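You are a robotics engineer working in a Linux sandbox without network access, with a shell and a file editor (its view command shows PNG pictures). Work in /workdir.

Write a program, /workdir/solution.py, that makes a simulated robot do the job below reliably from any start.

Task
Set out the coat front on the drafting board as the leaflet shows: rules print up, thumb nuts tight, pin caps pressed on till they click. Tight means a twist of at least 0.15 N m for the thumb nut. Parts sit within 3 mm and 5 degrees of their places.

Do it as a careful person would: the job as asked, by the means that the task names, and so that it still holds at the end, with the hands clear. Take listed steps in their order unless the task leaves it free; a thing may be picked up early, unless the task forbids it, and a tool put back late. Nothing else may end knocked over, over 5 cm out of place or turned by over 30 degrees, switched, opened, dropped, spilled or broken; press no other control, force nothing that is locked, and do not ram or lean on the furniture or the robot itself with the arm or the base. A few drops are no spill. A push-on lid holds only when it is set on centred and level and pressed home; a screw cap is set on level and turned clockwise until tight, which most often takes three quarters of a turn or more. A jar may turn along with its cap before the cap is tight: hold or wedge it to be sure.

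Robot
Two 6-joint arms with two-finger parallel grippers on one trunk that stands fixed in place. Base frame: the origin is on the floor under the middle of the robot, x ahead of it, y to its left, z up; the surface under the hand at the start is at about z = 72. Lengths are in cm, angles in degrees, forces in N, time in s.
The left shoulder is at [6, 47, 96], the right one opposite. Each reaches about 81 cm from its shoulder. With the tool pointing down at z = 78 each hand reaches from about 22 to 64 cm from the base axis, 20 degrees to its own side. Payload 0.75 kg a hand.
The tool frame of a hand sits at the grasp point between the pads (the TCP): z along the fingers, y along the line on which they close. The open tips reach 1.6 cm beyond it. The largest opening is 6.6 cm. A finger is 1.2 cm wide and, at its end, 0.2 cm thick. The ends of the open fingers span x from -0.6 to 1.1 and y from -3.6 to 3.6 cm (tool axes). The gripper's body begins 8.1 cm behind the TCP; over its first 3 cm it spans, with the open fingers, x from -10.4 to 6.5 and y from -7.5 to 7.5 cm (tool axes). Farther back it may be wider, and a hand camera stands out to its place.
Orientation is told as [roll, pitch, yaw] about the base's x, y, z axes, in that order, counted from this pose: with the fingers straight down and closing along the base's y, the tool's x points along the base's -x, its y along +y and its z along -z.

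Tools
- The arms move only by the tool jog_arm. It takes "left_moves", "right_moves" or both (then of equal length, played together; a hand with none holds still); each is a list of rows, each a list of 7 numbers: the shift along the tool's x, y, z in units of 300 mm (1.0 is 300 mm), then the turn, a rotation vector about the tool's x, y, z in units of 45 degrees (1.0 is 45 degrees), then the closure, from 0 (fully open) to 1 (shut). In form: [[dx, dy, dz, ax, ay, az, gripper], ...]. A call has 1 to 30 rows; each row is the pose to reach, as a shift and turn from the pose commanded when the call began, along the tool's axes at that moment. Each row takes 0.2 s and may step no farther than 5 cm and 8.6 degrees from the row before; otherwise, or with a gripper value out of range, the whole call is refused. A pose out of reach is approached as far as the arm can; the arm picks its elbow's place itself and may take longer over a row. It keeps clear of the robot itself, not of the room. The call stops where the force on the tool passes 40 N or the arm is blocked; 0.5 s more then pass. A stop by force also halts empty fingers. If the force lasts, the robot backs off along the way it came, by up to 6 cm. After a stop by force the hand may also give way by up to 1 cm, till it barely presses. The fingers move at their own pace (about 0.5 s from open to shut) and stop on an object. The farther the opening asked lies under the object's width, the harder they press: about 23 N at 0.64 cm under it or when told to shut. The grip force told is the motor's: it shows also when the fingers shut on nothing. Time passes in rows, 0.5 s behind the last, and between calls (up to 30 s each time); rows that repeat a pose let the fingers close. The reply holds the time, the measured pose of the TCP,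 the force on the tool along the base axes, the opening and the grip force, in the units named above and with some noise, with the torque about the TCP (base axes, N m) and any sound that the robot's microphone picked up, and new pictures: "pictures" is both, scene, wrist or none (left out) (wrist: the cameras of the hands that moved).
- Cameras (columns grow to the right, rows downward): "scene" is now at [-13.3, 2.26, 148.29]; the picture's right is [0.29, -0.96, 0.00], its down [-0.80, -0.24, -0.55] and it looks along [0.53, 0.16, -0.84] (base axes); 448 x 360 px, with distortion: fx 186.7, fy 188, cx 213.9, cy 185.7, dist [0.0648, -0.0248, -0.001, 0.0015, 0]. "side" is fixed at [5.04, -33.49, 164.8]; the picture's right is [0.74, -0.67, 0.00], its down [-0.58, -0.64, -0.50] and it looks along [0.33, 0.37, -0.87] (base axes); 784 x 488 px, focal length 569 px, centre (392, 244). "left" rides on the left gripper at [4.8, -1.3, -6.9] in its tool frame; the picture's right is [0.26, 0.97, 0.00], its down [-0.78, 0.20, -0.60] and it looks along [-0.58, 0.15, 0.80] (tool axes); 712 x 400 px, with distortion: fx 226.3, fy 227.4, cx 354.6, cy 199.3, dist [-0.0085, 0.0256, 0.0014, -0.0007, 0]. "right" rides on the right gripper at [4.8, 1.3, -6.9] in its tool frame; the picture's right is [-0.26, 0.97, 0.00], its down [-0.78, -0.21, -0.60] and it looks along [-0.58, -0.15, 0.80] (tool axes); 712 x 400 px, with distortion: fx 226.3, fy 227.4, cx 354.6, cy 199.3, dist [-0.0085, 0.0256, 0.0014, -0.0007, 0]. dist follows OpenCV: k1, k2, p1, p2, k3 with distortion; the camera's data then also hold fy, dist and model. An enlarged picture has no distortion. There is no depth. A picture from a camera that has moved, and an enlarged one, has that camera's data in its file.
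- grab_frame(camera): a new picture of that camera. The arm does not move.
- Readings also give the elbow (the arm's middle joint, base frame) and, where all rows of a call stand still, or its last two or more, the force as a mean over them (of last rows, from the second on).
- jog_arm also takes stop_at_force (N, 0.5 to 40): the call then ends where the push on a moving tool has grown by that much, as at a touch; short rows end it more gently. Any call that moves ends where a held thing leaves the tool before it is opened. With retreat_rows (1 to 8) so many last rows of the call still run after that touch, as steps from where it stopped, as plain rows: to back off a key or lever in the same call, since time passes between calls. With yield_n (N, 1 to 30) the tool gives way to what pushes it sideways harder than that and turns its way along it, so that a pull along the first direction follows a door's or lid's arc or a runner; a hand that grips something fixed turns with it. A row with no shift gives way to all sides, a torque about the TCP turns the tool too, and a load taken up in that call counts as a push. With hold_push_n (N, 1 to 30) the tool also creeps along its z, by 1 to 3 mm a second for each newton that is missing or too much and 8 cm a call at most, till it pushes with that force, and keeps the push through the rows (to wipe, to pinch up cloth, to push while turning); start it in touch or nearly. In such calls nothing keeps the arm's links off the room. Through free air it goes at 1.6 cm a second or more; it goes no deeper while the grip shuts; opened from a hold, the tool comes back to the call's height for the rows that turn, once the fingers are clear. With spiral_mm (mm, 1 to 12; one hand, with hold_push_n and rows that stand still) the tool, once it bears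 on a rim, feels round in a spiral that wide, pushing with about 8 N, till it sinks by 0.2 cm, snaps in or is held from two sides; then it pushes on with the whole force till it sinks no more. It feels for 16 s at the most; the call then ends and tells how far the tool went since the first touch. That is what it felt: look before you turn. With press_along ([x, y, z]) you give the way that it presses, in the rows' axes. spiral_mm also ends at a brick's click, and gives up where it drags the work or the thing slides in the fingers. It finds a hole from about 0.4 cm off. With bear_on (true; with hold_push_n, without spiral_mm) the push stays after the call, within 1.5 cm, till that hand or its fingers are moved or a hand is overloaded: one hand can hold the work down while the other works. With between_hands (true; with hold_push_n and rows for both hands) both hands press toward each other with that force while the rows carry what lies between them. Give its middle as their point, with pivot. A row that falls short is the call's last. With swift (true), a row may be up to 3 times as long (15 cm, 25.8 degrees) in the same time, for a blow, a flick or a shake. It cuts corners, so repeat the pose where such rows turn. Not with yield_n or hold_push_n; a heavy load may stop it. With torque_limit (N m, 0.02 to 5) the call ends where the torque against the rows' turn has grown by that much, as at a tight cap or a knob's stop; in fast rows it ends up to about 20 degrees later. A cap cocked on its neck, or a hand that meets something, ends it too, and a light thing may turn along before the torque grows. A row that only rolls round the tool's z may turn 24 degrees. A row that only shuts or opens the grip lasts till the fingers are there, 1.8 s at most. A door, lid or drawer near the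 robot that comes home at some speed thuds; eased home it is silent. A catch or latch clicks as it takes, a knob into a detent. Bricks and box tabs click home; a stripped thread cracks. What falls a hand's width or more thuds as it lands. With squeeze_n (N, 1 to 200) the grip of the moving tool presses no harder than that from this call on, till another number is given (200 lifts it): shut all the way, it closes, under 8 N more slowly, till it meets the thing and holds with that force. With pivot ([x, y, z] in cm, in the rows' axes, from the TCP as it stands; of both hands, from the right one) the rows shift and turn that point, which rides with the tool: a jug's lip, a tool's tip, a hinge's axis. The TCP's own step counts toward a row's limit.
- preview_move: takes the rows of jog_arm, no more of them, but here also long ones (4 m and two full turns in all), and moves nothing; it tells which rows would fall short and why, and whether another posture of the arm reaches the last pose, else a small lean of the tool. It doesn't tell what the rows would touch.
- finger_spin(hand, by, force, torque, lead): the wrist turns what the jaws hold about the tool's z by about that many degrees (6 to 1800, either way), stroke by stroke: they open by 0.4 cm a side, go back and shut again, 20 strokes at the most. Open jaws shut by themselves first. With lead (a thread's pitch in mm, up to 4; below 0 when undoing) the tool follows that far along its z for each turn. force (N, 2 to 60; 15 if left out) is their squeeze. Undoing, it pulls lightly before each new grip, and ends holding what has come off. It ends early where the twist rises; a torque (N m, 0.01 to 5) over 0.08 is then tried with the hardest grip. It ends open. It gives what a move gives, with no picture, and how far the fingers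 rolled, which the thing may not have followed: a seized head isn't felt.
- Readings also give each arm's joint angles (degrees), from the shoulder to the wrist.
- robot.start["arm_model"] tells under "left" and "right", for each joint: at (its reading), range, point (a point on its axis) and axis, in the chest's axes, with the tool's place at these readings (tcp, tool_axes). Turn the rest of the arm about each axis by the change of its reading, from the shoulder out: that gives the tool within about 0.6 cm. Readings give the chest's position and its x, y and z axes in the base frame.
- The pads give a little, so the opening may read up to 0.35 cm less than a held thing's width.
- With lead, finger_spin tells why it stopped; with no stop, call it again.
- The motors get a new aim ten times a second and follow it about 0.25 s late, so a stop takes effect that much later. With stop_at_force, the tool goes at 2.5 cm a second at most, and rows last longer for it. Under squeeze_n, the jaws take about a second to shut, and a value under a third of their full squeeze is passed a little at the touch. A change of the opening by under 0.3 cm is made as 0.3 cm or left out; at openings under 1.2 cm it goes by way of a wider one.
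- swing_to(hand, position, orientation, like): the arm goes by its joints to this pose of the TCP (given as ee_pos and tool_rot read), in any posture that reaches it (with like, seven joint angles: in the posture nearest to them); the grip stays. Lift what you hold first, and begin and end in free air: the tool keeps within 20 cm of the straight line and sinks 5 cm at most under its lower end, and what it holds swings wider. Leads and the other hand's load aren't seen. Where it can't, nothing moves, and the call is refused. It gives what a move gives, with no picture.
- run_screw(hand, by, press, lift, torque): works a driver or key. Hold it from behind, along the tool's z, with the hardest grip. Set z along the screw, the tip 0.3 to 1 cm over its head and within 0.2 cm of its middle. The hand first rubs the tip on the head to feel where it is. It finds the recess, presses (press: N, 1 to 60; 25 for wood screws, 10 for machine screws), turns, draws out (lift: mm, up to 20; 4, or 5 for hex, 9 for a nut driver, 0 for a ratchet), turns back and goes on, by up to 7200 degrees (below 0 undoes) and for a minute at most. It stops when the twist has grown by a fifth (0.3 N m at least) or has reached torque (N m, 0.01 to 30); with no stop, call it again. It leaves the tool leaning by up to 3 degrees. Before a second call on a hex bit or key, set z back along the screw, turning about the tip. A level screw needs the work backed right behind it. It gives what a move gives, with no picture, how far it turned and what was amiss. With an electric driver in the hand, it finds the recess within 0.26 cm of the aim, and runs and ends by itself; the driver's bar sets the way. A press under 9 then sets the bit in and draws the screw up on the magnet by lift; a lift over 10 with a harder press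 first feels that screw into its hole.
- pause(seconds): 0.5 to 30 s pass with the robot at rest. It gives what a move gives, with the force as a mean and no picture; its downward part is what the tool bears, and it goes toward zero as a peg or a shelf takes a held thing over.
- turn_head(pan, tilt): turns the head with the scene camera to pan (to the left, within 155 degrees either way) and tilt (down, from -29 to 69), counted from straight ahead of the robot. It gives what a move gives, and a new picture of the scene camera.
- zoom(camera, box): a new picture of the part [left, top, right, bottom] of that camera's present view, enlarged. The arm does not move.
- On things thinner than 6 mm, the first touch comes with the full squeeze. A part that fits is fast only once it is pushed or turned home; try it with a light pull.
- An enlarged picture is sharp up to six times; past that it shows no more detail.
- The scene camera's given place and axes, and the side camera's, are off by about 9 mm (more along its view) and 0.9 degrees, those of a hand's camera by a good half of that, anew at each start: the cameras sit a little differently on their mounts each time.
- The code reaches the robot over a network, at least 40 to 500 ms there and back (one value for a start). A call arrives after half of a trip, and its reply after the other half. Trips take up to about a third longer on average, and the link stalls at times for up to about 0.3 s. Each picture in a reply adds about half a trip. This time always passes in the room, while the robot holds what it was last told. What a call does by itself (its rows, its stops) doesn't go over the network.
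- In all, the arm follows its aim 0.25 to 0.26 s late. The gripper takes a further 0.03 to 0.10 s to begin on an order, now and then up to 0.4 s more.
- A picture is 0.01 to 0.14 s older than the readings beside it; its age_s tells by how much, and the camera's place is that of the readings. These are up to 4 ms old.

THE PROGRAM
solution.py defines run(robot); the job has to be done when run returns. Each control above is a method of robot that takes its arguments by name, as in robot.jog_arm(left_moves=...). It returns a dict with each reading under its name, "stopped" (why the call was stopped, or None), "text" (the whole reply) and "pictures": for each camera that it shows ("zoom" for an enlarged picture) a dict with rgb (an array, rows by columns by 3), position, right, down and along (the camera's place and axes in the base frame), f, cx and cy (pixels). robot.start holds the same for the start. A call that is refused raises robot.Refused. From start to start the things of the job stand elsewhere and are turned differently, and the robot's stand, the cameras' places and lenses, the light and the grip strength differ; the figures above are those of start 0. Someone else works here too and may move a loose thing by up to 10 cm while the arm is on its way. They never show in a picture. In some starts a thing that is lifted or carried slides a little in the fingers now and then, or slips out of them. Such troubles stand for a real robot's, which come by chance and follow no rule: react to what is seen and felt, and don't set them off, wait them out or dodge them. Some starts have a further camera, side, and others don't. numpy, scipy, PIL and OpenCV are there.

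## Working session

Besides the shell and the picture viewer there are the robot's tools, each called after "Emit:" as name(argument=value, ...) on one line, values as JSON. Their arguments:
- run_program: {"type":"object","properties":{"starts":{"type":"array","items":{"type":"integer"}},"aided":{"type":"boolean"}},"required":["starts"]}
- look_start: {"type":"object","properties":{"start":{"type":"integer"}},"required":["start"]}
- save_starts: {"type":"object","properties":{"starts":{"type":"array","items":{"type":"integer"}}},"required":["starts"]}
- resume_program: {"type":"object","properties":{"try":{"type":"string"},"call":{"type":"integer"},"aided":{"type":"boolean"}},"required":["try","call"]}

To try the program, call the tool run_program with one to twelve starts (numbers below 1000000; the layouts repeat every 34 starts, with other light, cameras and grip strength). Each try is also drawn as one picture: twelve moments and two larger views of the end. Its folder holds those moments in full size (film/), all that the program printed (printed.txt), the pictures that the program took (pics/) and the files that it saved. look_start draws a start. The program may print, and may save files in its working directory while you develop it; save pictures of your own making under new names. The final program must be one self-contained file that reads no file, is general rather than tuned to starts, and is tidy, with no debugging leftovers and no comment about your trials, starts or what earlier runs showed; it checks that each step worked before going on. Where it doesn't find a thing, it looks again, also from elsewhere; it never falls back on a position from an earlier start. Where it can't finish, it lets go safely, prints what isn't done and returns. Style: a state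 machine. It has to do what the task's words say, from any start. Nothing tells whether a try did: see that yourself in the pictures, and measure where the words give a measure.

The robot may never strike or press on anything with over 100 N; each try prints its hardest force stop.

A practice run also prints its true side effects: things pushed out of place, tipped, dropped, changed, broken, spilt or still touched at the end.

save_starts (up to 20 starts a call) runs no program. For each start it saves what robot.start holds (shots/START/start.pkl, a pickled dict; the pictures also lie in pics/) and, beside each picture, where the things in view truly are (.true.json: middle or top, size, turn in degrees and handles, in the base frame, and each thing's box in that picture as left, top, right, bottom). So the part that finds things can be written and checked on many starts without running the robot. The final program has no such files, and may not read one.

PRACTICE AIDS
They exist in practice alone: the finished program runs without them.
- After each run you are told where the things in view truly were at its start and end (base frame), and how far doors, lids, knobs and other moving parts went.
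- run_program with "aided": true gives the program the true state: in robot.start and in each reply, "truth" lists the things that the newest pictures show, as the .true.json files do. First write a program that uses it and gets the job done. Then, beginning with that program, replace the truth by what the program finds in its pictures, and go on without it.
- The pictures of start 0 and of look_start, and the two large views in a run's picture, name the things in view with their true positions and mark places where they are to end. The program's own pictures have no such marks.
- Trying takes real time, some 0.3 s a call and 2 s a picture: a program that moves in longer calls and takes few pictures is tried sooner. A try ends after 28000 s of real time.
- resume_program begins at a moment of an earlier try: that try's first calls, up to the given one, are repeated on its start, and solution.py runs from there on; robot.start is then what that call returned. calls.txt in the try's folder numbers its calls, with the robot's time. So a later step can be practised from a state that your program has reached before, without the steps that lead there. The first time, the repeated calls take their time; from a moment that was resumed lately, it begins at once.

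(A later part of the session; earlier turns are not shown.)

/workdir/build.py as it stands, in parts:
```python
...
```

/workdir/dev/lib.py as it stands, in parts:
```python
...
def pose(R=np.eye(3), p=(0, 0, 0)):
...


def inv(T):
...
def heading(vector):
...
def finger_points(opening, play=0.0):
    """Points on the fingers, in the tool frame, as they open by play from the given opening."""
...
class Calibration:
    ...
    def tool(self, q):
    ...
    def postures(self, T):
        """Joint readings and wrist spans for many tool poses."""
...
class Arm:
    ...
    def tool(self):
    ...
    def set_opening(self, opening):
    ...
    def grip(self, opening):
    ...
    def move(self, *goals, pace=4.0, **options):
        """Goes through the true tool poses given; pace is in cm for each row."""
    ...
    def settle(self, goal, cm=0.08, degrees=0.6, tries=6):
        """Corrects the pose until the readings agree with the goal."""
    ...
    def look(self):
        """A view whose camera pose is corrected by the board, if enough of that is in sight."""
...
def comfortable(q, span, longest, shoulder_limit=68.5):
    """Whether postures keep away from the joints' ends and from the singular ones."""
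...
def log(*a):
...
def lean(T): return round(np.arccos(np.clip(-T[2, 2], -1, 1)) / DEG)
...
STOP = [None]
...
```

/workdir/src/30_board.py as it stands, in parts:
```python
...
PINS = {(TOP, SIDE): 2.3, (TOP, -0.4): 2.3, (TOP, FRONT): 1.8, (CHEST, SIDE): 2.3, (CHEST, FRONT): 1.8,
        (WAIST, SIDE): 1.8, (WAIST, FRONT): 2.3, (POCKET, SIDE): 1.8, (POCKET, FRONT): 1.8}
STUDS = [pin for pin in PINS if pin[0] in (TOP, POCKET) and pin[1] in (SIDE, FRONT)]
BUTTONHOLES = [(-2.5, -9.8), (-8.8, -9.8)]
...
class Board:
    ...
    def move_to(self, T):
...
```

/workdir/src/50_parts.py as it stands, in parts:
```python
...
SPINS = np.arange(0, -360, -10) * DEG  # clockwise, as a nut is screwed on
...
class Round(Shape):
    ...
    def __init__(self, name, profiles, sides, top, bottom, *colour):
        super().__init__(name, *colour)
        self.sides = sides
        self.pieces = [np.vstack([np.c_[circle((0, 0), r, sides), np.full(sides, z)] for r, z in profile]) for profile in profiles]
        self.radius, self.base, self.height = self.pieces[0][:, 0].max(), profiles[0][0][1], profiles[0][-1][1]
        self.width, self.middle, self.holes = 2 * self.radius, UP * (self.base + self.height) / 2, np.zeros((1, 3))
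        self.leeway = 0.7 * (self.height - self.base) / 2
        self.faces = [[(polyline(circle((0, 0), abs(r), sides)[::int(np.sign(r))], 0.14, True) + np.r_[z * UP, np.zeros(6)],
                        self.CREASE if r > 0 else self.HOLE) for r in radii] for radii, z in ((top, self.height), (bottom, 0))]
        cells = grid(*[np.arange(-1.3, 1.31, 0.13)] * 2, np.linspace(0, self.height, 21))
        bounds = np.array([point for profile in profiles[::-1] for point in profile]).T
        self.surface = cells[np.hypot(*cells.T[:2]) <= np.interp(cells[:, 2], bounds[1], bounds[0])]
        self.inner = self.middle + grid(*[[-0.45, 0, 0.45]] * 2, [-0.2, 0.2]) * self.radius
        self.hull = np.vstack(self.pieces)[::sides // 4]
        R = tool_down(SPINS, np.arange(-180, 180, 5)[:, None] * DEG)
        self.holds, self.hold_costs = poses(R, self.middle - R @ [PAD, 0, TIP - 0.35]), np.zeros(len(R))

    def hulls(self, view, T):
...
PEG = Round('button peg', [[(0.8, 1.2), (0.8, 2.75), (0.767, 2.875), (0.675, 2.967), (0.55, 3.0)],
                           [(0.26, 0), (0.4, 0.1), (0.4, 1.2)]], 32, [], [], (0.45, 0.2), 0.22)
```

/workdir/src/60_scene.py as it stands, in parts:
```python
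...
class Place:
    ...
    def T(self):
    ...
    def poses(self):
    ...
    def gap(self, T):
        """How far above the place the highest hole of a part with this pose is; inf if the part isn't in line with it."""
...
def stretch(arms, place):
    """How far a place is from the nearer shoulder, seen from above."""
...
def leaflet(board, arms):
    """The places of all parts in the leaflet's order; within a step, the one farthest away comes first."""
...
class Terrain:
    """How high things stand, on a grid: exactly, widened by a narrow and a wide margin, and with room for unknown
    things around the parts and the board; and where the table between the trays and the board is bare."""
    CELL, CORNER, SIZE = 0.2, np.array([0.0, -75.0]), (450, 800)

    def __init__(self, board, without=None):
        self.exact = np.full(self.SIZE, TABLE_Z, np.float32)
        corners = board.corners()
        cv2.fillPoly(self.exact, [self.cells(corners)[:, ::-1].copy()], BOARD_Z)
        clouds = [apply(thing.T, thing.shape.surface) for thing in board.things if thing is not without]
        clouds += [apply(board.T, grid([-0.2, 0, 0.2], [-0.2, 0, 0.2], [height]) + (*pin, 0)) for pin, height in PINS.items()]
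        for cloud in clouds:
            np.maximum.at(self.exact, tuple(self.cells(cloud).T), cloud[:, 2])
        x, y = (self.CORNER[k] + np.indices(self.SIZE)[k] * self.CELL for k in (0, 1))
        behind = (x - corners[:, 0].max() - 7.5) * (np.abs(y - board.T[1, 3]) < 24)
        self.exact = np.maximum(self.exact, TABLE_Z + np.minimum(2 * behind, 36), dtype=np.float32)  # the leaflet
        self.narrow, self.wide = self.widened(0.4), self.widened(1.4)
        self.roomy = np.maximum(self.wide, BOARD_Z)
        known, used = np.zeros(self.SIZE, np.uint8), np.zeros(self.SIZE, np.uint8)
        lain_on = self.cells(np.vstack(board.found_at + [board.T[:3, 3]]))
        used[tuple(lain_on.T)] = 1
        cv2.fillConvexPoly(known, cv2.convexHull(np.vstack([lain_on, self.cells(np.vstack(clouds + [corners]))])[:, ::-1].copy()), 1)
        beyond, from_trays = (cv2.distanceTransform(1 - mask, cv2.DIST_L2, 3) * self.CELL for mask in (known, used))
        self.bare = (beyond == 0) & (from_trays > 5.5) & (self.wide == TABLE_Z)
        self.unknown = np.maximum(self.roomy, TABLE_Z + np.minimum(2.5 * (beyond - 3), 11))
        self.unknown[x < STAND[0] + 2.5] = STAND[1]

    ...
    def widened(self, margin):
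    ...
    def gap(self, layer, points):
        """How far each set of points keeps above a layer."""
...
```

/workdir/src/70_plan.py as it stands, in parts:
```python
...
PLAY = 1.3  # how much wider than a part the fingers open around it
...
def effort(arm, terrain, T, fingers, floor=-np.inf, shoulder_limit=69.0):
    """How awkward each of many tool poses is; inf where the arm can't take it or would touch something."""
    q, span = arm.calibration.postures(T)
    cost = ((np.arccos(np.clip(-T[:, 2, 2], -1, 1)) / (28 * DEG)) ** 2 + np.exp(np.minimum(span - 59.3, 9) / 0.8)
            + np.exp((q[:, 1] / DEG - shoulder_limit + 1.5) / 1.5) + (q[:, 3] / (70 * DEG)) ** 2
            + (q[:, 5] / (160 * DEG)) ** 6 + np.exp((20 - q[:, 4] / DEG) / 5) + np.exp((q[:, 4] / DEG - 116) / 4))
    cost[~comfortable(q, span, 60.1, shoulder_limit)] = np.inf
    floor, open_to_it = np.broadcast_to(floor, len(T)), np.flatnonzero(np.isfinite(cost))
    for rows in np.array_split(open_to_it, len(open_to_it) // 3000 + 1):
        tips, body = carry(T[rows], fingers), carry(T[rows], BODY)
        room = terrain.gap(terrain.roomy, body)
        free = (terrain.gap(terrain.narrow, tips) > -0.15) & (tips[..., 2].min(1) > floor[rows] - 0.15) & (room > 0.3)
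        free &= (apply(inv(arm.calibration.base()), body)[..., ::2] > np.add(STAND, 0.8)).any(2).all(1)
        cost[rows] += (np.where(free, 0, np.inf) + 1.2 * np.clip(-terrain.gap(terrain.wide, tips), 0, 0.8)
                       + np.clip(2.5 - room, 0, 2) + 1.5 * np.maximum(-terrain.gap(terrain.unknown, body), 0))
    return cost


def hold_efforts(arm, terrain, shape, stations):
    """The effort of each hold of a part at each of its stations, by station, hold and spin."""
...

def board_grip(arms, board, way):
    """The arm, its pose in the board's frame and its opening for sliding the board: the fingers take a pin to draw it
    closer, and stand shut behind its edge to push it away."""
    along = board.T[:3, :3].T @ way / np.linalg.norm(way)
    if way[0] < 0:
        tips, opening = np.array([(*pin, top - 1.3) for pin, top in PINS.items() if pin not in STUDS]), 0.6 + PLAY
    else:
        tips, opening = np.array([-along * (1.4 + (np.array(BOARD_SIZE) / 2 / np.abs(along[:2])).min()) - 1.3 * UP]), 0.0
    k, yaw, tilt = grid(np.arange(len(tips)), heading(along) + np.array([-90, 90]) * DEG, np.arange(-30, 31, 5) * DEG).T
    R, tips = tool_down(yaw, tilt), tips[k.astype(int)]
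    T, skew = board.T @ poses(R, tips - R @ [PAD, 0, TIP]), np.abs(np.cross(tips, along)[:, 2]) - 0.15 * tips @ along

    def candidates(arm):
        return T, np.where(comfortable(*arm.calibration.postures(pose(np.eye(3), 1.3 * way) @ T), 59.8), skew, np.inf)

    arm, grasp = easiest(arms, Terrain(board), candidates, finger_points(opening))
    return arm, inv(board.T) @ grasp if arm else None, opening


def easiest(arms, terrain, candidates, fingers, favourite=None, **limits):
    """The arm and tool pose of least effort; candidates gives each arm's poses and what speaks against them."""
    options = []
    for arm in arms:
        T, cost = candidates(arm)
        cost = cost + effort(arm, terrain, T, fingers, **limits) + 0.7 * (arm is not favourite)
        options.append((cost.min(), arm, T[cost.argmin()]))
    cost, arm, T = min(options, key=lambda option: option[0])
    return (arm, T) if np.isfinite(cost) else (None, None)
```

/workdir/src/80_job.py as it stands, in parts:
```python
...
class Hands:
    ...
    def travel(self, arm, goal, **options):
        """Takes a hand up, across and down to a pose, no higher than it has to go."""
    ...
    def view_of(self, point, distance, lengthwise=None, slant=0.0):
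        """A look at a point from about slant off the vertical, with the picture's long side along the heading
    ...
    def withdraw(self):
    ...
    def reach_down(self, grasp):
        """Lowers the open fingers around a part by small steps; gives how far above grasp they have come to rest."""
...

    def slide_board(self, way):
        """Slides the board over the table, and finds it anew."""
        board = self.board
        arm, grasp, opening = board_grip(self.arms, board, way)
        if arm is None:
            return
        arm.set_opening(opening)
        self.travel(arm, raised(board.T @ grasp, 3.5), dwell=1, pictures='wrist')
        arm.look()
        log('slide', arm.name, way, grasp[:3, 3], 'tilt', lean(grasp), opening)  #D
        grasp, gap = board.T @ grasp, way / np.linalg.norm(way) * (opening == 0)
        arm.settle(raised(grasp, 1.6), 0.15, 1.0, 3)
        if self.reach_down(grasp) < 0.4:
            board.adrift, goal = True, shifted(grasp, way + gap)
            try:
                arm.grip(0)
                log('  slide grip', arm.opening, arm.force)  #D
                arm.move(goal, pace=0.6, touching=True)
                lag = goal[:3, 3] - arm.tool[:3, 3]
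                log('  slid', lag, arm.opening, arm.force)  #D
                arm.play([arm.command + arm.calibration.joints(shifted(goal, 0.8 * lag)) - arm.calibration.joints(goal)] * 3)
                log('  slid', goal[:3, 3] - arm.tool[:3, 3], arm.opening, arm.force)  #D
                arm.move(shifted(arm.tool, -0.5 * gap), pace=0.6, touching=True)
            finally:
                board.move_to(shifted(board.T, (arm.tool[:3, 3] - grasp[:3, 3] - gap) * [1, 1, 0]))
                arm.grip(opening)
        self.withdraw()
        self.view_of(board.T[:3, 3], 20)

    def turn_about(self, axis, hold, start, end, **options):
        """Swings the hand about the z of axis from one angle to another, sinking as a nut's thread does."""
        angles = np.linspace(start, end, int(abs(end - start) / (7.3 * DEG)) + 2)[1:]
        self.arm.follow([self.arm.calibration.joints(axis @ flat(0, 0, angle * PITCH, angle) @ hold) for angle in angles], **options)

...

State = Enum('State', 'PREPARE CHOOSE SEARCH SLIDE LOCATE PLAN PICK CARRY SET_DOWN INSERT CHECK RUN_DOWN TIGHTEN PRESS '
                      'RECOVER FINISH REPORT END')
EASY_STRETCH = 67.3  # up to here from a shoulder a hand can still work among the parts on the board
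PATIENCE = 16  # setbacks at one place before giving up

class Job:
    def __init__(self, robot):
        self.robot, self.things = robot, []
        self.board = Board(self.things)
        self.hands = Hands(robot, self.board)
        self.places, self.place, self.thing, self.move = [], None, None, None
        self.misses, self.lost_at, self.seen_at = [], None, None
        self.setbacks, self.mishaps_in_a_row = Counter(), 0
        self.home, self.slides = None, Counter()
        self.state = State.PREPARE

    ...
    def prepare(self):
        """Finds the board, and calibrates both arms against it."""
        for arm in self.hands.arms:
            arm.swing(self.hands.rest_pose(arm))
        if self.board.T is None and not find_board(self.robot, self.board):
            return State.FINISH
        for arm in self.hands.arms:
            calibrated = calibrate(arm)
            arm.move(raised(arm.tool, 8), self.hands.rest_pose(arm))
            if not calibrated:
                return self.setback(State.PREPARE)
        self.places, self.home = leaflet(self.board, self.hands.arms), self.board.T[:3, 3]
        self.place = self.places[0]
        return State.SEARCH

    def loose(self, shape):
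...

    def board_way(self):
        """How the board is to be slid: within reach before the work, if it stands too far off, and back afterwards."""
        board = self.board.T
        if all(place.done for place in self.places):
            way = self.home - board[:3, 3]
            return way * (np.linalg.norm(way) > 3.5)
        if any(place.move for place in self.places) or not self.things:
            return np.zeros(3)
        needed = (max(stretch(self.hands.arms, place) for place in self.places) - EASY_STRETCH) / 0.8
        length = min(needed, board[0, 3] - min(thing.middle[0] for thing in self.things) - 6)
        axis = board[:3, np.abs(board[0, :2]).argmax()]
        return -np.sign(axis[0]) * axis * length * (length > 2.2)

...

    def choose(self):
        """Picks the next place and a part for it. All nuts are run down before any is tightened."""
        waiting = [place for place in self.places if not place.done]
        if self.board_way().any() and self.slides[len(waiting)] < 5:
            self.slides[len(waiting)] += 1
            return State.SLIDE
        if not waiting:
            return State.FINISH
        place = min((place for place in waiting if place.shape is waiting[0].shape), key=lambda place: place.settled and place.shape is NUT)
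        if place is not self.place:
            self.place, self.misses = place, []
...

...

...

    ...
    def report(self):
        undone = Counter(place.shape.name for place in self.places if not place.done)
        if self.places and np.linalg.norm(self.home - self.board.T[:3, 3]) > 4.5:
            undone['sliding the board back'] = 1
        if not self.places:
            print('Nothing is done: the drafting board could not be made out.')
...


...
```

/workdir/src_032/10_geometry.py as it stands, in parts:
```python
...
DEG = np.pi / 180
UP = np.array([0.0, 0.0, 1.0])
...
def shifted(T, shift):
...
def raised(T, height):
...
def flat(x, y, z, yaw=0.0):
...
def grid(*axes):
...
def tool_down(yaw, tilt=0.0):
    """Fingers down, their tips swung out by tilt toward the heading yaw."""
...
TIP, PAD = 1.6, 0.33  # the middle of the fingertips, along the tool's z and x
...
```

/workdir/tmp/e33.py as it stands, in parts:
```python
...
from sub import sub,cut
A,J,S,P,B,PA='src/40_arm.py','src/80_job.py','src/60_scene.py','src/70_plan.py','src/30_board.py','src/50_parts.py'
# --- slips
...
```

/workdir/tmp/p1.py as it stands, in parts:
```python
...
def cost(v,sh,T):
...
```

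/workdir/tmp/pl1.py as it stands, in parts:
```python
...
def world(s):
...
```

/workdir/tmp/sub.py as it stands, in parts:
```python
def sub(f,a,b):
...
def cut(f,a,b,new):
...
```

```bash
cd /workdir && cp -r src src_035 && cat > tmp/e1.py <<'E'
import sys; sys.path[:0]=['tmp']
from sub import *
P='src/70_plan.py'; J='src/80_job.py'; S='src/60_scene.py'; R='src/50_parts.py'
sub(P,"""        free = (terrain.gap(terrain.narrow, tips) > -0.15) & (tips[..., 2].min(1) > floor[rows] - 0.15) & (room > 0.3)
""","""        free = (terrain.gap(terrain.tight, tips) > -0.15) & (tips[..., 2].min(1) > floor[rows] - 0.15) & (room > 0.3)
""")
sub(P,"""        cost[rows] += (np.where(free, 0, np.inf) + 1.2 * np.clip(-terrain.gap(terrain.wide, tips), 0, 0.8)
                       + np.clip(2.5 - room, 0, 2) + 1.5 * np.maximum(-terrain.gap(terrain.unknown, body), 0))
""","""        cost[rows] += (np.where(free, 0, np.inf) + 8 * (terrain.gap(terrain.narrow, tips) < -0.15)
                       + 1.2 * np.clip(-terrain.gap(terrain.wide, tips), 0, 0.8)
                       + np.clip(2.5 - room, 0, 2) + 1.5 * np.maximum(-terrain.gap(terrain.unknown, body), 0))
""")
sub(S,"self.narrow, self.wide = self.widened(0.4), self.widened(1.4)","self.tight, self.narrow, self.wide = map(self.widened, (0.2, 0.4, 1.4))")
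sub(S,"""exactly, widened by a narrow and a wide margin, and with room for unknown
    things""","""exactly, widened by three margins, and with room for unknown
    things""")
sub(R,"""        R = tool_down(SPINS, np.arange(-180, 180, 5)[:, None] * DEG)
        self.holds, self.hold_costs = poses(R, self.middle - R @ [PAD, 0, TIP - 0.35]), np.zeros(len(R))
""","""        tilt, above = grid(np.arange(-180, 180, 5) * DEG, [0, 0.55] if self.height > 2 else [0]).T[..., None]
        R = tool_down(SPINS, tilt)
        self.holds = poses(R, self.middle + above[..., None] * UP - R @ [PAD, 0, TIP - 0.35])
        self.hold_costs = 8 * above.ravel()
""")
E
python3 tmp/e1.py && python3 build.py && grep -n "def grid" -A4 src/10_geometry.py && cat > tmp/pl6.py <<'E'
import sys; sys.path[:0]=['tmp']
from pl1 import *
ang=grid(np.arange(-180,180,5),[0,1])
f=lambda r:' '.join('%d%s:%.0f'%(a[0],'h'*int(a[1]),v) for a,v in zip(ang,r) if np.isfinite(v))
for a in sys.argv[1:]:
    s,x,y,t=map(float,a.split(','))
    board,arms=world(int(s)); board.T=shifted(board.T,[x,y,0])@flat(0,0,0,t*DEG)
    places=leaflet(board,arms)
    for place in places[:-2]:
        th=min((t for t in board.things if t.shape is place.shape and not t.place),key=lambda t:np.linalg.norm(t.middle-place.T[:3,3])); th.T=place.T; th.place=place
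    place=places[-2]; terrain=Terrain(board)
    for up in (0,0.3,0.6):
        print(a,up,place.T[:2,3],'%.1f'%stretch(arms,place),[f(hold_efforts(arm,terrain,PEG,raised(place.T,up)[None]).min(-1)[0]) for arm in arms])
E
python3 tmp/pl6.py 4,0,0,0 4,-4.2,1.2,0 4,-3.9,1.7,0  4,-3.5,2.4,0 4,-3.5,2.4,3 4,-3.5,2.4,-3
```

```text
2224 lines
100:def grid(*axes):
101-    return np.stack(np.meshgrid(*axes, indexing='ij'), -1).reshape(-1, len(axes))
102-
103-
104-def tool_down(yaw, tilt=0.0):
4,0,0,0 0 [64.63  1.92] 74.0 ['', '']
4,0,0,0 0.3 [64.63  1.92] 74.0 ['', '']
4,0,0,0 0.6 [64.63  1.92] 74.0 ['50h:17', '']
4,-4.2,1.2,0 0 [60.43  3.12] 69.9 ['-35h:13 35h:11 40:11 40h:11', '']
4,-4.2,1.2,0 0.3 [60.43  3.12] 69.9 ['-35h:4 35:11 35h:3 40:11 40h:11', '']
4,-4.2,1.2,0 0.6 [60.43  3.12] 69.9 ['-45h:17 -40h:13 -35:13 -35h:4 35:11 35h:3 40:11 40h:3 45h:14', '55h:18']
4,-3.9,1.7,0 0 [60.73  3.62] 69.8 ['35:11 35h:11', '']
4,-3.9,1.7,0 0.3 [60.73  3.62] 69.8 ['-35h:12 -30h:5 35:11 35h:3 40h:11', '']
4,-3.9,1.7,0 0.6 [60.73  3.62] 69.8 ['-40h:14 -35h:4 -30:14 -30h:5 35:11 35h:2 40:11 40h:3', '']
4,-3.5,2.4,0 0 [61.13  4.32] 69.7 ['-30h:6 35h:11', '']
4,-3.5,2.4,0 0.3 [61.13  4.32] 69.7 ['-35h:12 -30:15 -30h:5 35:11 35h:3 40h:11', '']
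4,-3.5,2.4,0 0.6 [61.13  4.32] 69.7 ['-40h:13 -35h:3 -30:6 -30h:4 30h:5 35:11 35h:2 40:11 40h:3 45h:14', '']
4,-3.5,2.4,3 0 [61.63  4.8 ] 69.8 ['35:11 35h:11', '']
4,-3.5,2.4,3 0.3 [61.63  4.8 ] 69.8 ['-40h:14 -35h:12 35:11 35h:3 40h:11', '']
4,-3.5,2.4,3 0.6 [61.63  4.8 ] 69.8 ['-40h:13 -35h:4 -30h:6 35:11 35h:2 40h:3', '']
4,-3.5,2.4,-3 0 [60.6   3.88] 69.6 ['-35h:13 -30:6 -30h:5 30h:6 35h:11', '']
4,-3.5,2.4,-3 0.3 [60.6   3.88] 69.6 ['-40h:14 -35h:12 -30:5 -30h:5 30h:5 35:11 35h:3 40h:11', '']
4,-3.5,2.4,-3 0.6 [60.6   3.88] 69.6 ['-40h:14 -35:13 -35h:4 -30:5 -30h:4 30:6 30h:4 35:11 35h:2 40h:3', '']
```

```bash
cd /workdir && cat > tmp/e2.py <<'E'
import sys; sys.path[:0]=['tmp']
from sub import *
P='src/70_plan.py'; J='src/80_job.py'; S='src/60_scene.py'; R='src/50_parts.py'
cut(P,"def board_grip(","def easiest(",'''def pin_grip(arms, board, way):
    """The arm, and its pose in the board's frame, for drawing the board along way by a pin without turning it."""
    along = board.T[:3, :3].T @ way / np.linalg.norm(way)
    tips = np.array([(*pin, top - 1.3) for pin, top in PINS.items() if pin not in STUDS])
    k, yaw, tilt = grid(np.arange(len(tips)), heading(along) + np.array([-90, 90]) * DEG, np.arange(-30, 31, 5) * DEG).T
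    R, tips = tool_down(yaw, tilt), tips[k.astype(int)]
    T, skew = board.T @ poses(R, tips - R @ [PAD, 0, TIP]), np.abs(np.cross(tips, along)[:, 2]) - 0.15 * tips @ along

    def candidates(arm):
        return T, np.where(comfortable(*arm.calibration.postures(pose(np.eye(3), 2 * way) @ T), 59.8), skew, np.inf)

    arm, grasp = easiest(arms, Terrain(board), candidates, finger_points(PIN_WIDTH + PLAY))
    return arm, inv(board.T) @ grasp if arm else None


''')
cut(J,"    def slide_board(","    def turn_about(",'''    def draw_board(self, way):
        """Draws the board over the table by short steps, easing its weight a little, and finds it anew."""
        board, length = self.board, np.linalg.norm(way)
        arm, grasp = pin_grip(self.arms, board, way)
        if arm is None:
            return
        arm.set_opening(PIN_WIDTH + PLAY)
        self.travel(arm, raised(board.T @ grasp, 3.5), dwell=1, pictures='wrist')
        arm.look()
        log('slide', arm.name, way, grasp[:3, 3], 'tilt', lean(grasp))  #D
        grasp = board.T @ grasp
        arm.settle(raised(grasp, 1.6), 0.15, 1.0, 3)
        if self.reach_down(grasp) < 0.4:
            board.adrift, moved = True, np.zeros(3)
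            try:
                arm.grip(0)
                log('  slide grip', arm.opening, arm.force)  #D
                for pull in np.arange(0.5, length + 3, 0.4):
                    arm.move(shifted(grasp, pull * way / length + 0.6 * UP), pace=1.0, touching=True)
                    moved = (arm.tool[:3, 3] - grasp[:3, 3]) * [1, 1, 0]
                    log('  slid %.1f' % pull, arm.tool[:3, 3] - grasp[:3, 3], arm.opening, arm.force)  #D
                    if np.linalg.norm(moved) > length:
                        break
                arm.move(arm.tool, pace=1.0, touching=True)
            finally:
                board.move_to(shifted(board.T, moved))
                arm.grip(PIN_WIDTH + PLAY)
        self.withdraw()
        self.view_of(board.T[:3, 3], 20)

''')
cut(J,"    def board_way(","    def choose(",'''    def draw_closer(self):
        """Draws a board that stands too far off a little way toward the robot."""
        board = self.board.T
        axis, left = board[:3, np.abs(board[0, :2]).argmax()], DRAW - np.linalg.norm(board[:3, 3] - self.home)
        self.draws = (self.draws - 1) * (left > 0.5)
        if not self.draws:
            return State.CHOOSE
        self.hands.draw_board(-np.sign(axis[0]) * axis * left)
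        return State.DRAW_CLOSER

''')
sub(J,"""        if self.board_way().any() and self.slides[len(waiting)] < 5:
            self.slides[len(waiting)] += 1
            return State.SLIDE
""","""        if self.draws:
            return State.DRAW_CLOSER
""")
sub(J,"'PREPARE CHOOSE SEARCH SLIDE LOCATE PLAN PICK CARRY SET_DOWN INSERT CHECK RUN_DOWN TIGHTEN PRESS '\n                      'RECOVER","'PREPARE CHOOSE SEARCH DRAW_CLOSER LOCATE PLAN PICK CARRY SET_DOWN INSERT CHECK RUN_DOWN TIGHTEN '\n                      'PRESS RECOVER")
sub(J,"EASY_STRETCH = 67.3  # up to here from a shoulder a hand can still work among the parts on the board\n",
"FULL_STRETCH = 72.0  # up to here from a shoulder a hand can still work among the parts on the board\nDRAW = 3.9  # how far the board is drawn closer if it stands beyond that\n")
sub(J,"self.home, self.slides = None, Counter()","self.home, self.draws = None, 0")
sub(J,"""        self.place = self.places[0]
""","""        self.place = self.places[0]
        self.draws = 5 * any(stretch(self.hands.arms, place) > FULL_STRETCH for place in self.places)
""")
sub(J,"""        if self.places and np.linalg.norm(self.home - self.board.T[:3, 3]) > 4.5:
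            undone['sliding the board back'] = 1
""","")
sub('src/30_board.py',"STUDS = [","PIN_WIDTH = 0.6\nSTUDS = [")
E
python3 tmp/e2.py && cat > dev/c_main.py <<'E'
def _hook(job):
    if not hasattr(job, 'draws'):
        job.draws = 5
        log('HOOK stretch', [round(stretch(job.hands.arms, p), 1) for p in job.places])
    if job.state.name == 'LOCATE':
        log('HOOK board at', job.board.T[:3, 3], 'home', job.home, [round(stretch(job.hands.arms, p), 1) for p in job.places])
        return True
    return False
STOP[0] = _hook
E
python3 build.py dev/c_main.py; ./lg 034_start4 checkpoint 1000 | head -4
```

```text
2224 lines
== checkpoint call 40 t 154.2 SEARCH 0 long rule
== checkpoint call 122 t 341.9 CHOOSE 0 long rule
== checkpoint call 133 t 363.6 CHOOSE 0 long rule
== checkpoint call 144 t 379.2 CHOOSE 0 long rule
```

Emit:
resume_program(try="034_start4", call=122)

```text
start 4: the program ran to its end; ended at 386 s after 28 calls; force stops 0; side effects: none; picture: runs/036_start4/film.png
truly, at the start (base frame, cm): drafting board middle [55.8, 11.7, 74.2], turned 84.0 degrees; long drafting rule middle [55.3, 51.9, 73.8], turned -3.0 degrees; long drafting rule middle [55.0, 46.7, 73.8], turned -3.0 degrees; top line rule middle [54.5, 36.3, 73.8], turned -3.0 degrees; chest line rule middle [61.0, -16.0, 73.8], turned 0.0 degrees; waist line rule middle [61.0, -11.0, 73.8], turned 0.0 degrees; pocket line rule middle [61.0, -21.0, 73.8], turned 0.0 degrees; lapel rule middle [54.7, 41.5, 73.8], turned -3.0 degrees; armhole template middle [61.6, -28.1, 73.8], turned 0.0 degrees; button peg middle [36.4, -30.7, 72.9], turned -86.0 degrees; button peg middle [40.1, -12.6, 74.3], turned -83.0 degrees; thumb nut middle [49.5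, -11.5, 73.5], turned 90.0 degrees; thumb nut middle [49.5, -17.5, 73.5], turned 90.0 degrees; thumb nut middle [49.5, -23.5, 73.5], turned 90.0 degrees; thumb nut middle [49.5, -29.5, 73.5], turned 90.0 degrees; pin cap middle [44.8, -10.9, 73.6], turned 90.0 degrees
truly, at the end (base frame, cm): drafting board middle [52.2, 13.3, 74.2], turned 85.0 degrees; long drafting rule middle [55.3, 51.9, 73.8], turned -3.0 degrees; long drafting rule middle [55.0, 46.7, 73.8], turned -3.0 degrees; top line rule middle [54.5, 36.3, 73.8], turned -3.0 degrees; chest line rule middle [61.0, -16.0, 73.8], turned 0.0 degrees; waist line rule middle [61.0, -11.0, 73.8], turned 0.0 degrees; pocket line rule middle [61.0, -21.0, 73.8], turned 0.0 degrees; lapel rule middle [54.7, 41.5, 73.8], turned -3.0 degrees; armhole template middle [61.6, -28.1, 73.8], turned 0.0 degrees; button peg middle [36.4, -30.7, 72.9], turned -86.0 degrees; button peg middle [40.1, -12.6, 74.3], turned -83.0 degrees; thumb nut middle [49.5, -11.5, 73.5], turned 90.0 degrees; thumb nut middle [49.5, -17.5, 73.5], turned 90.0 degrees; thumb nut middle [49.5, -23.5, 73.5], turned 90.0 degrees; thumb nut middle [49.5, -29.5, 73.5], turned 90.0 degrees; pin cap middle [44.8, -10.9, 73.6], turned 90.0 degrees
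Not done: 2 x long rule, 1 x chest rule, 1 x top rule, 1 x pocket rule, 1 x waist rule, 1 x lapel rule, 1 x armhole template, 4 x thumb nut, 5 x pin cap, 2 x button peg
```

```bash
cd /workdir; ./lg 036_start4 "slid|slide|!!|down|HOOK" 60
```

```text
HOOK stretch [np.float64(66.9), np.float64(55.5), np.float64(60.4), np.float64(56.1), np.float64(67.2), np.float64(65.2), np.float64(63.0), np.float64(52.1), np.float64(71.6),
slide left [-3.88  0.41  0.  ] [1.77 6.5  2.6 ] tilt 0
  down [ 0.83 -0.78  0.6  -0.13 -0.    0.21] [11.7 -7.6 -3. ]
  slide grip 0.56 [13.  -8.6 -0.4]
  slid 0.5 [-0.07 -0.05  0.04] 0.56 [ 24.  -16.9 -10.8]
  slid 0.9 [-0.13  0.01  0.07] 0.59 [ 20.4 -12.3 -13.9]
  slid 1.3 [-0.43  0.19  0.09] 0.59 [ 26.4 -16.7 -12.1]
  slid 1.7 [-0.82  0.44  0.13] 0.59 [ 22.4 -14.  -14.2]
  slid 2.1 [-1.18  0.66  0.14] 0.59 [ 11.9  -5.9 -15.7]
  slid 2.5 [-1.34  0.75  0.18] 0.59 [ 27.1 -15.9 -13.1]
  slid 2.9 [-1.67  0.92  0.19] 0.59 [ 26.6 -15.1 -12.7]
  slid 3.3 [-1.87  1.04  0.22] 0.59 [ 22.7 -11.3 -12.9]
  slid 3.7 [-2.07  1.12  0.23] 0.56 [ 25.  -12.  -14.1]
  slid 4.1 [-2.51  1.29  0.23] 0.59 [ 25.5 -12.4 -13.2]
  slid 4.5 [-2.91  1.42  0.29] 0.59 [ 18.5  -8.1 -15.1]
  slid 4.9 [-3.23  1.54  0.29] 0.56 [ 26.  -13.9 -13.7]
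  slid 5.3 [-3.35  1.59  0.3 ] 0.59 [ 24.2 -10.9 -14.1]
  slid 5.7 [-3.68  1.68  0.33] 0.59 [ 25.1 -11.1 -14.8]
!! BOARD MOVED 315 314 [ 0.48 -0.22  0.1   0.03  0.03  0.38]
HOOK board at [53.78 12.86 74.  ] home [57.4 11.2 74. ] [np.float64(63.0), np.float64(51.7), np.float64(56.5), np.float64(52.0), np.float64(64.7), np.float64(61.4), np.float64
```

```bash
cd /workdir && python3 build.py && python3 tmp/pl1.py 8 33 12 && cp -r src src_037 && df -h /workdir | tail -1; du -sh runs
```

```text
2214 lines
8 lon:1L0 lon:1L0 top:3L-15 che:5R10L0 wai:6R15L0 poc:5R5L0 lap:1L0 arm:5R5L0 nut:4L25/70 nut:6R0L10/110 nut:5R0L0/180 nut:5R0L0/180 cap:1L15 cap:5L30 cap:5R0L0 cap:5L-30 cap:5R0L0 peg:1L15 peg:4R35 20s
33 lon:4L10 lon:1L0 top:5L15 che:8R25L5 wai:5R20L-5 poc:5R20L-5 lap:1L0 arm:6R0L25 nut:10R40/40 nut:2R15/80 nut:6R15L0/180 nut:5R15L0/180 cap:3R25 cap:6R5L20 cap:5R15L10 cap:4R15L0 cap:4R15L0 peg:2L25 peg:4R10L10 15s
12 lon:1L0 lon:1L0 top:2L-15 che:5R10L0 wai:5R25 poc:2R20 lap:1L0 arm:3R0L0 nut:7L35/60 nut:5R5L10/120 nut:2R15/90 nut:4R5L0/180 cap:3L25 cap:4R5L5 cap:2R20 cap:4R5L0 cap:4R5L0 peg:2R-25 peg:1R10 13s
/dev/vda        252G  7.6G   74G  10% /
6.0G	runs
```

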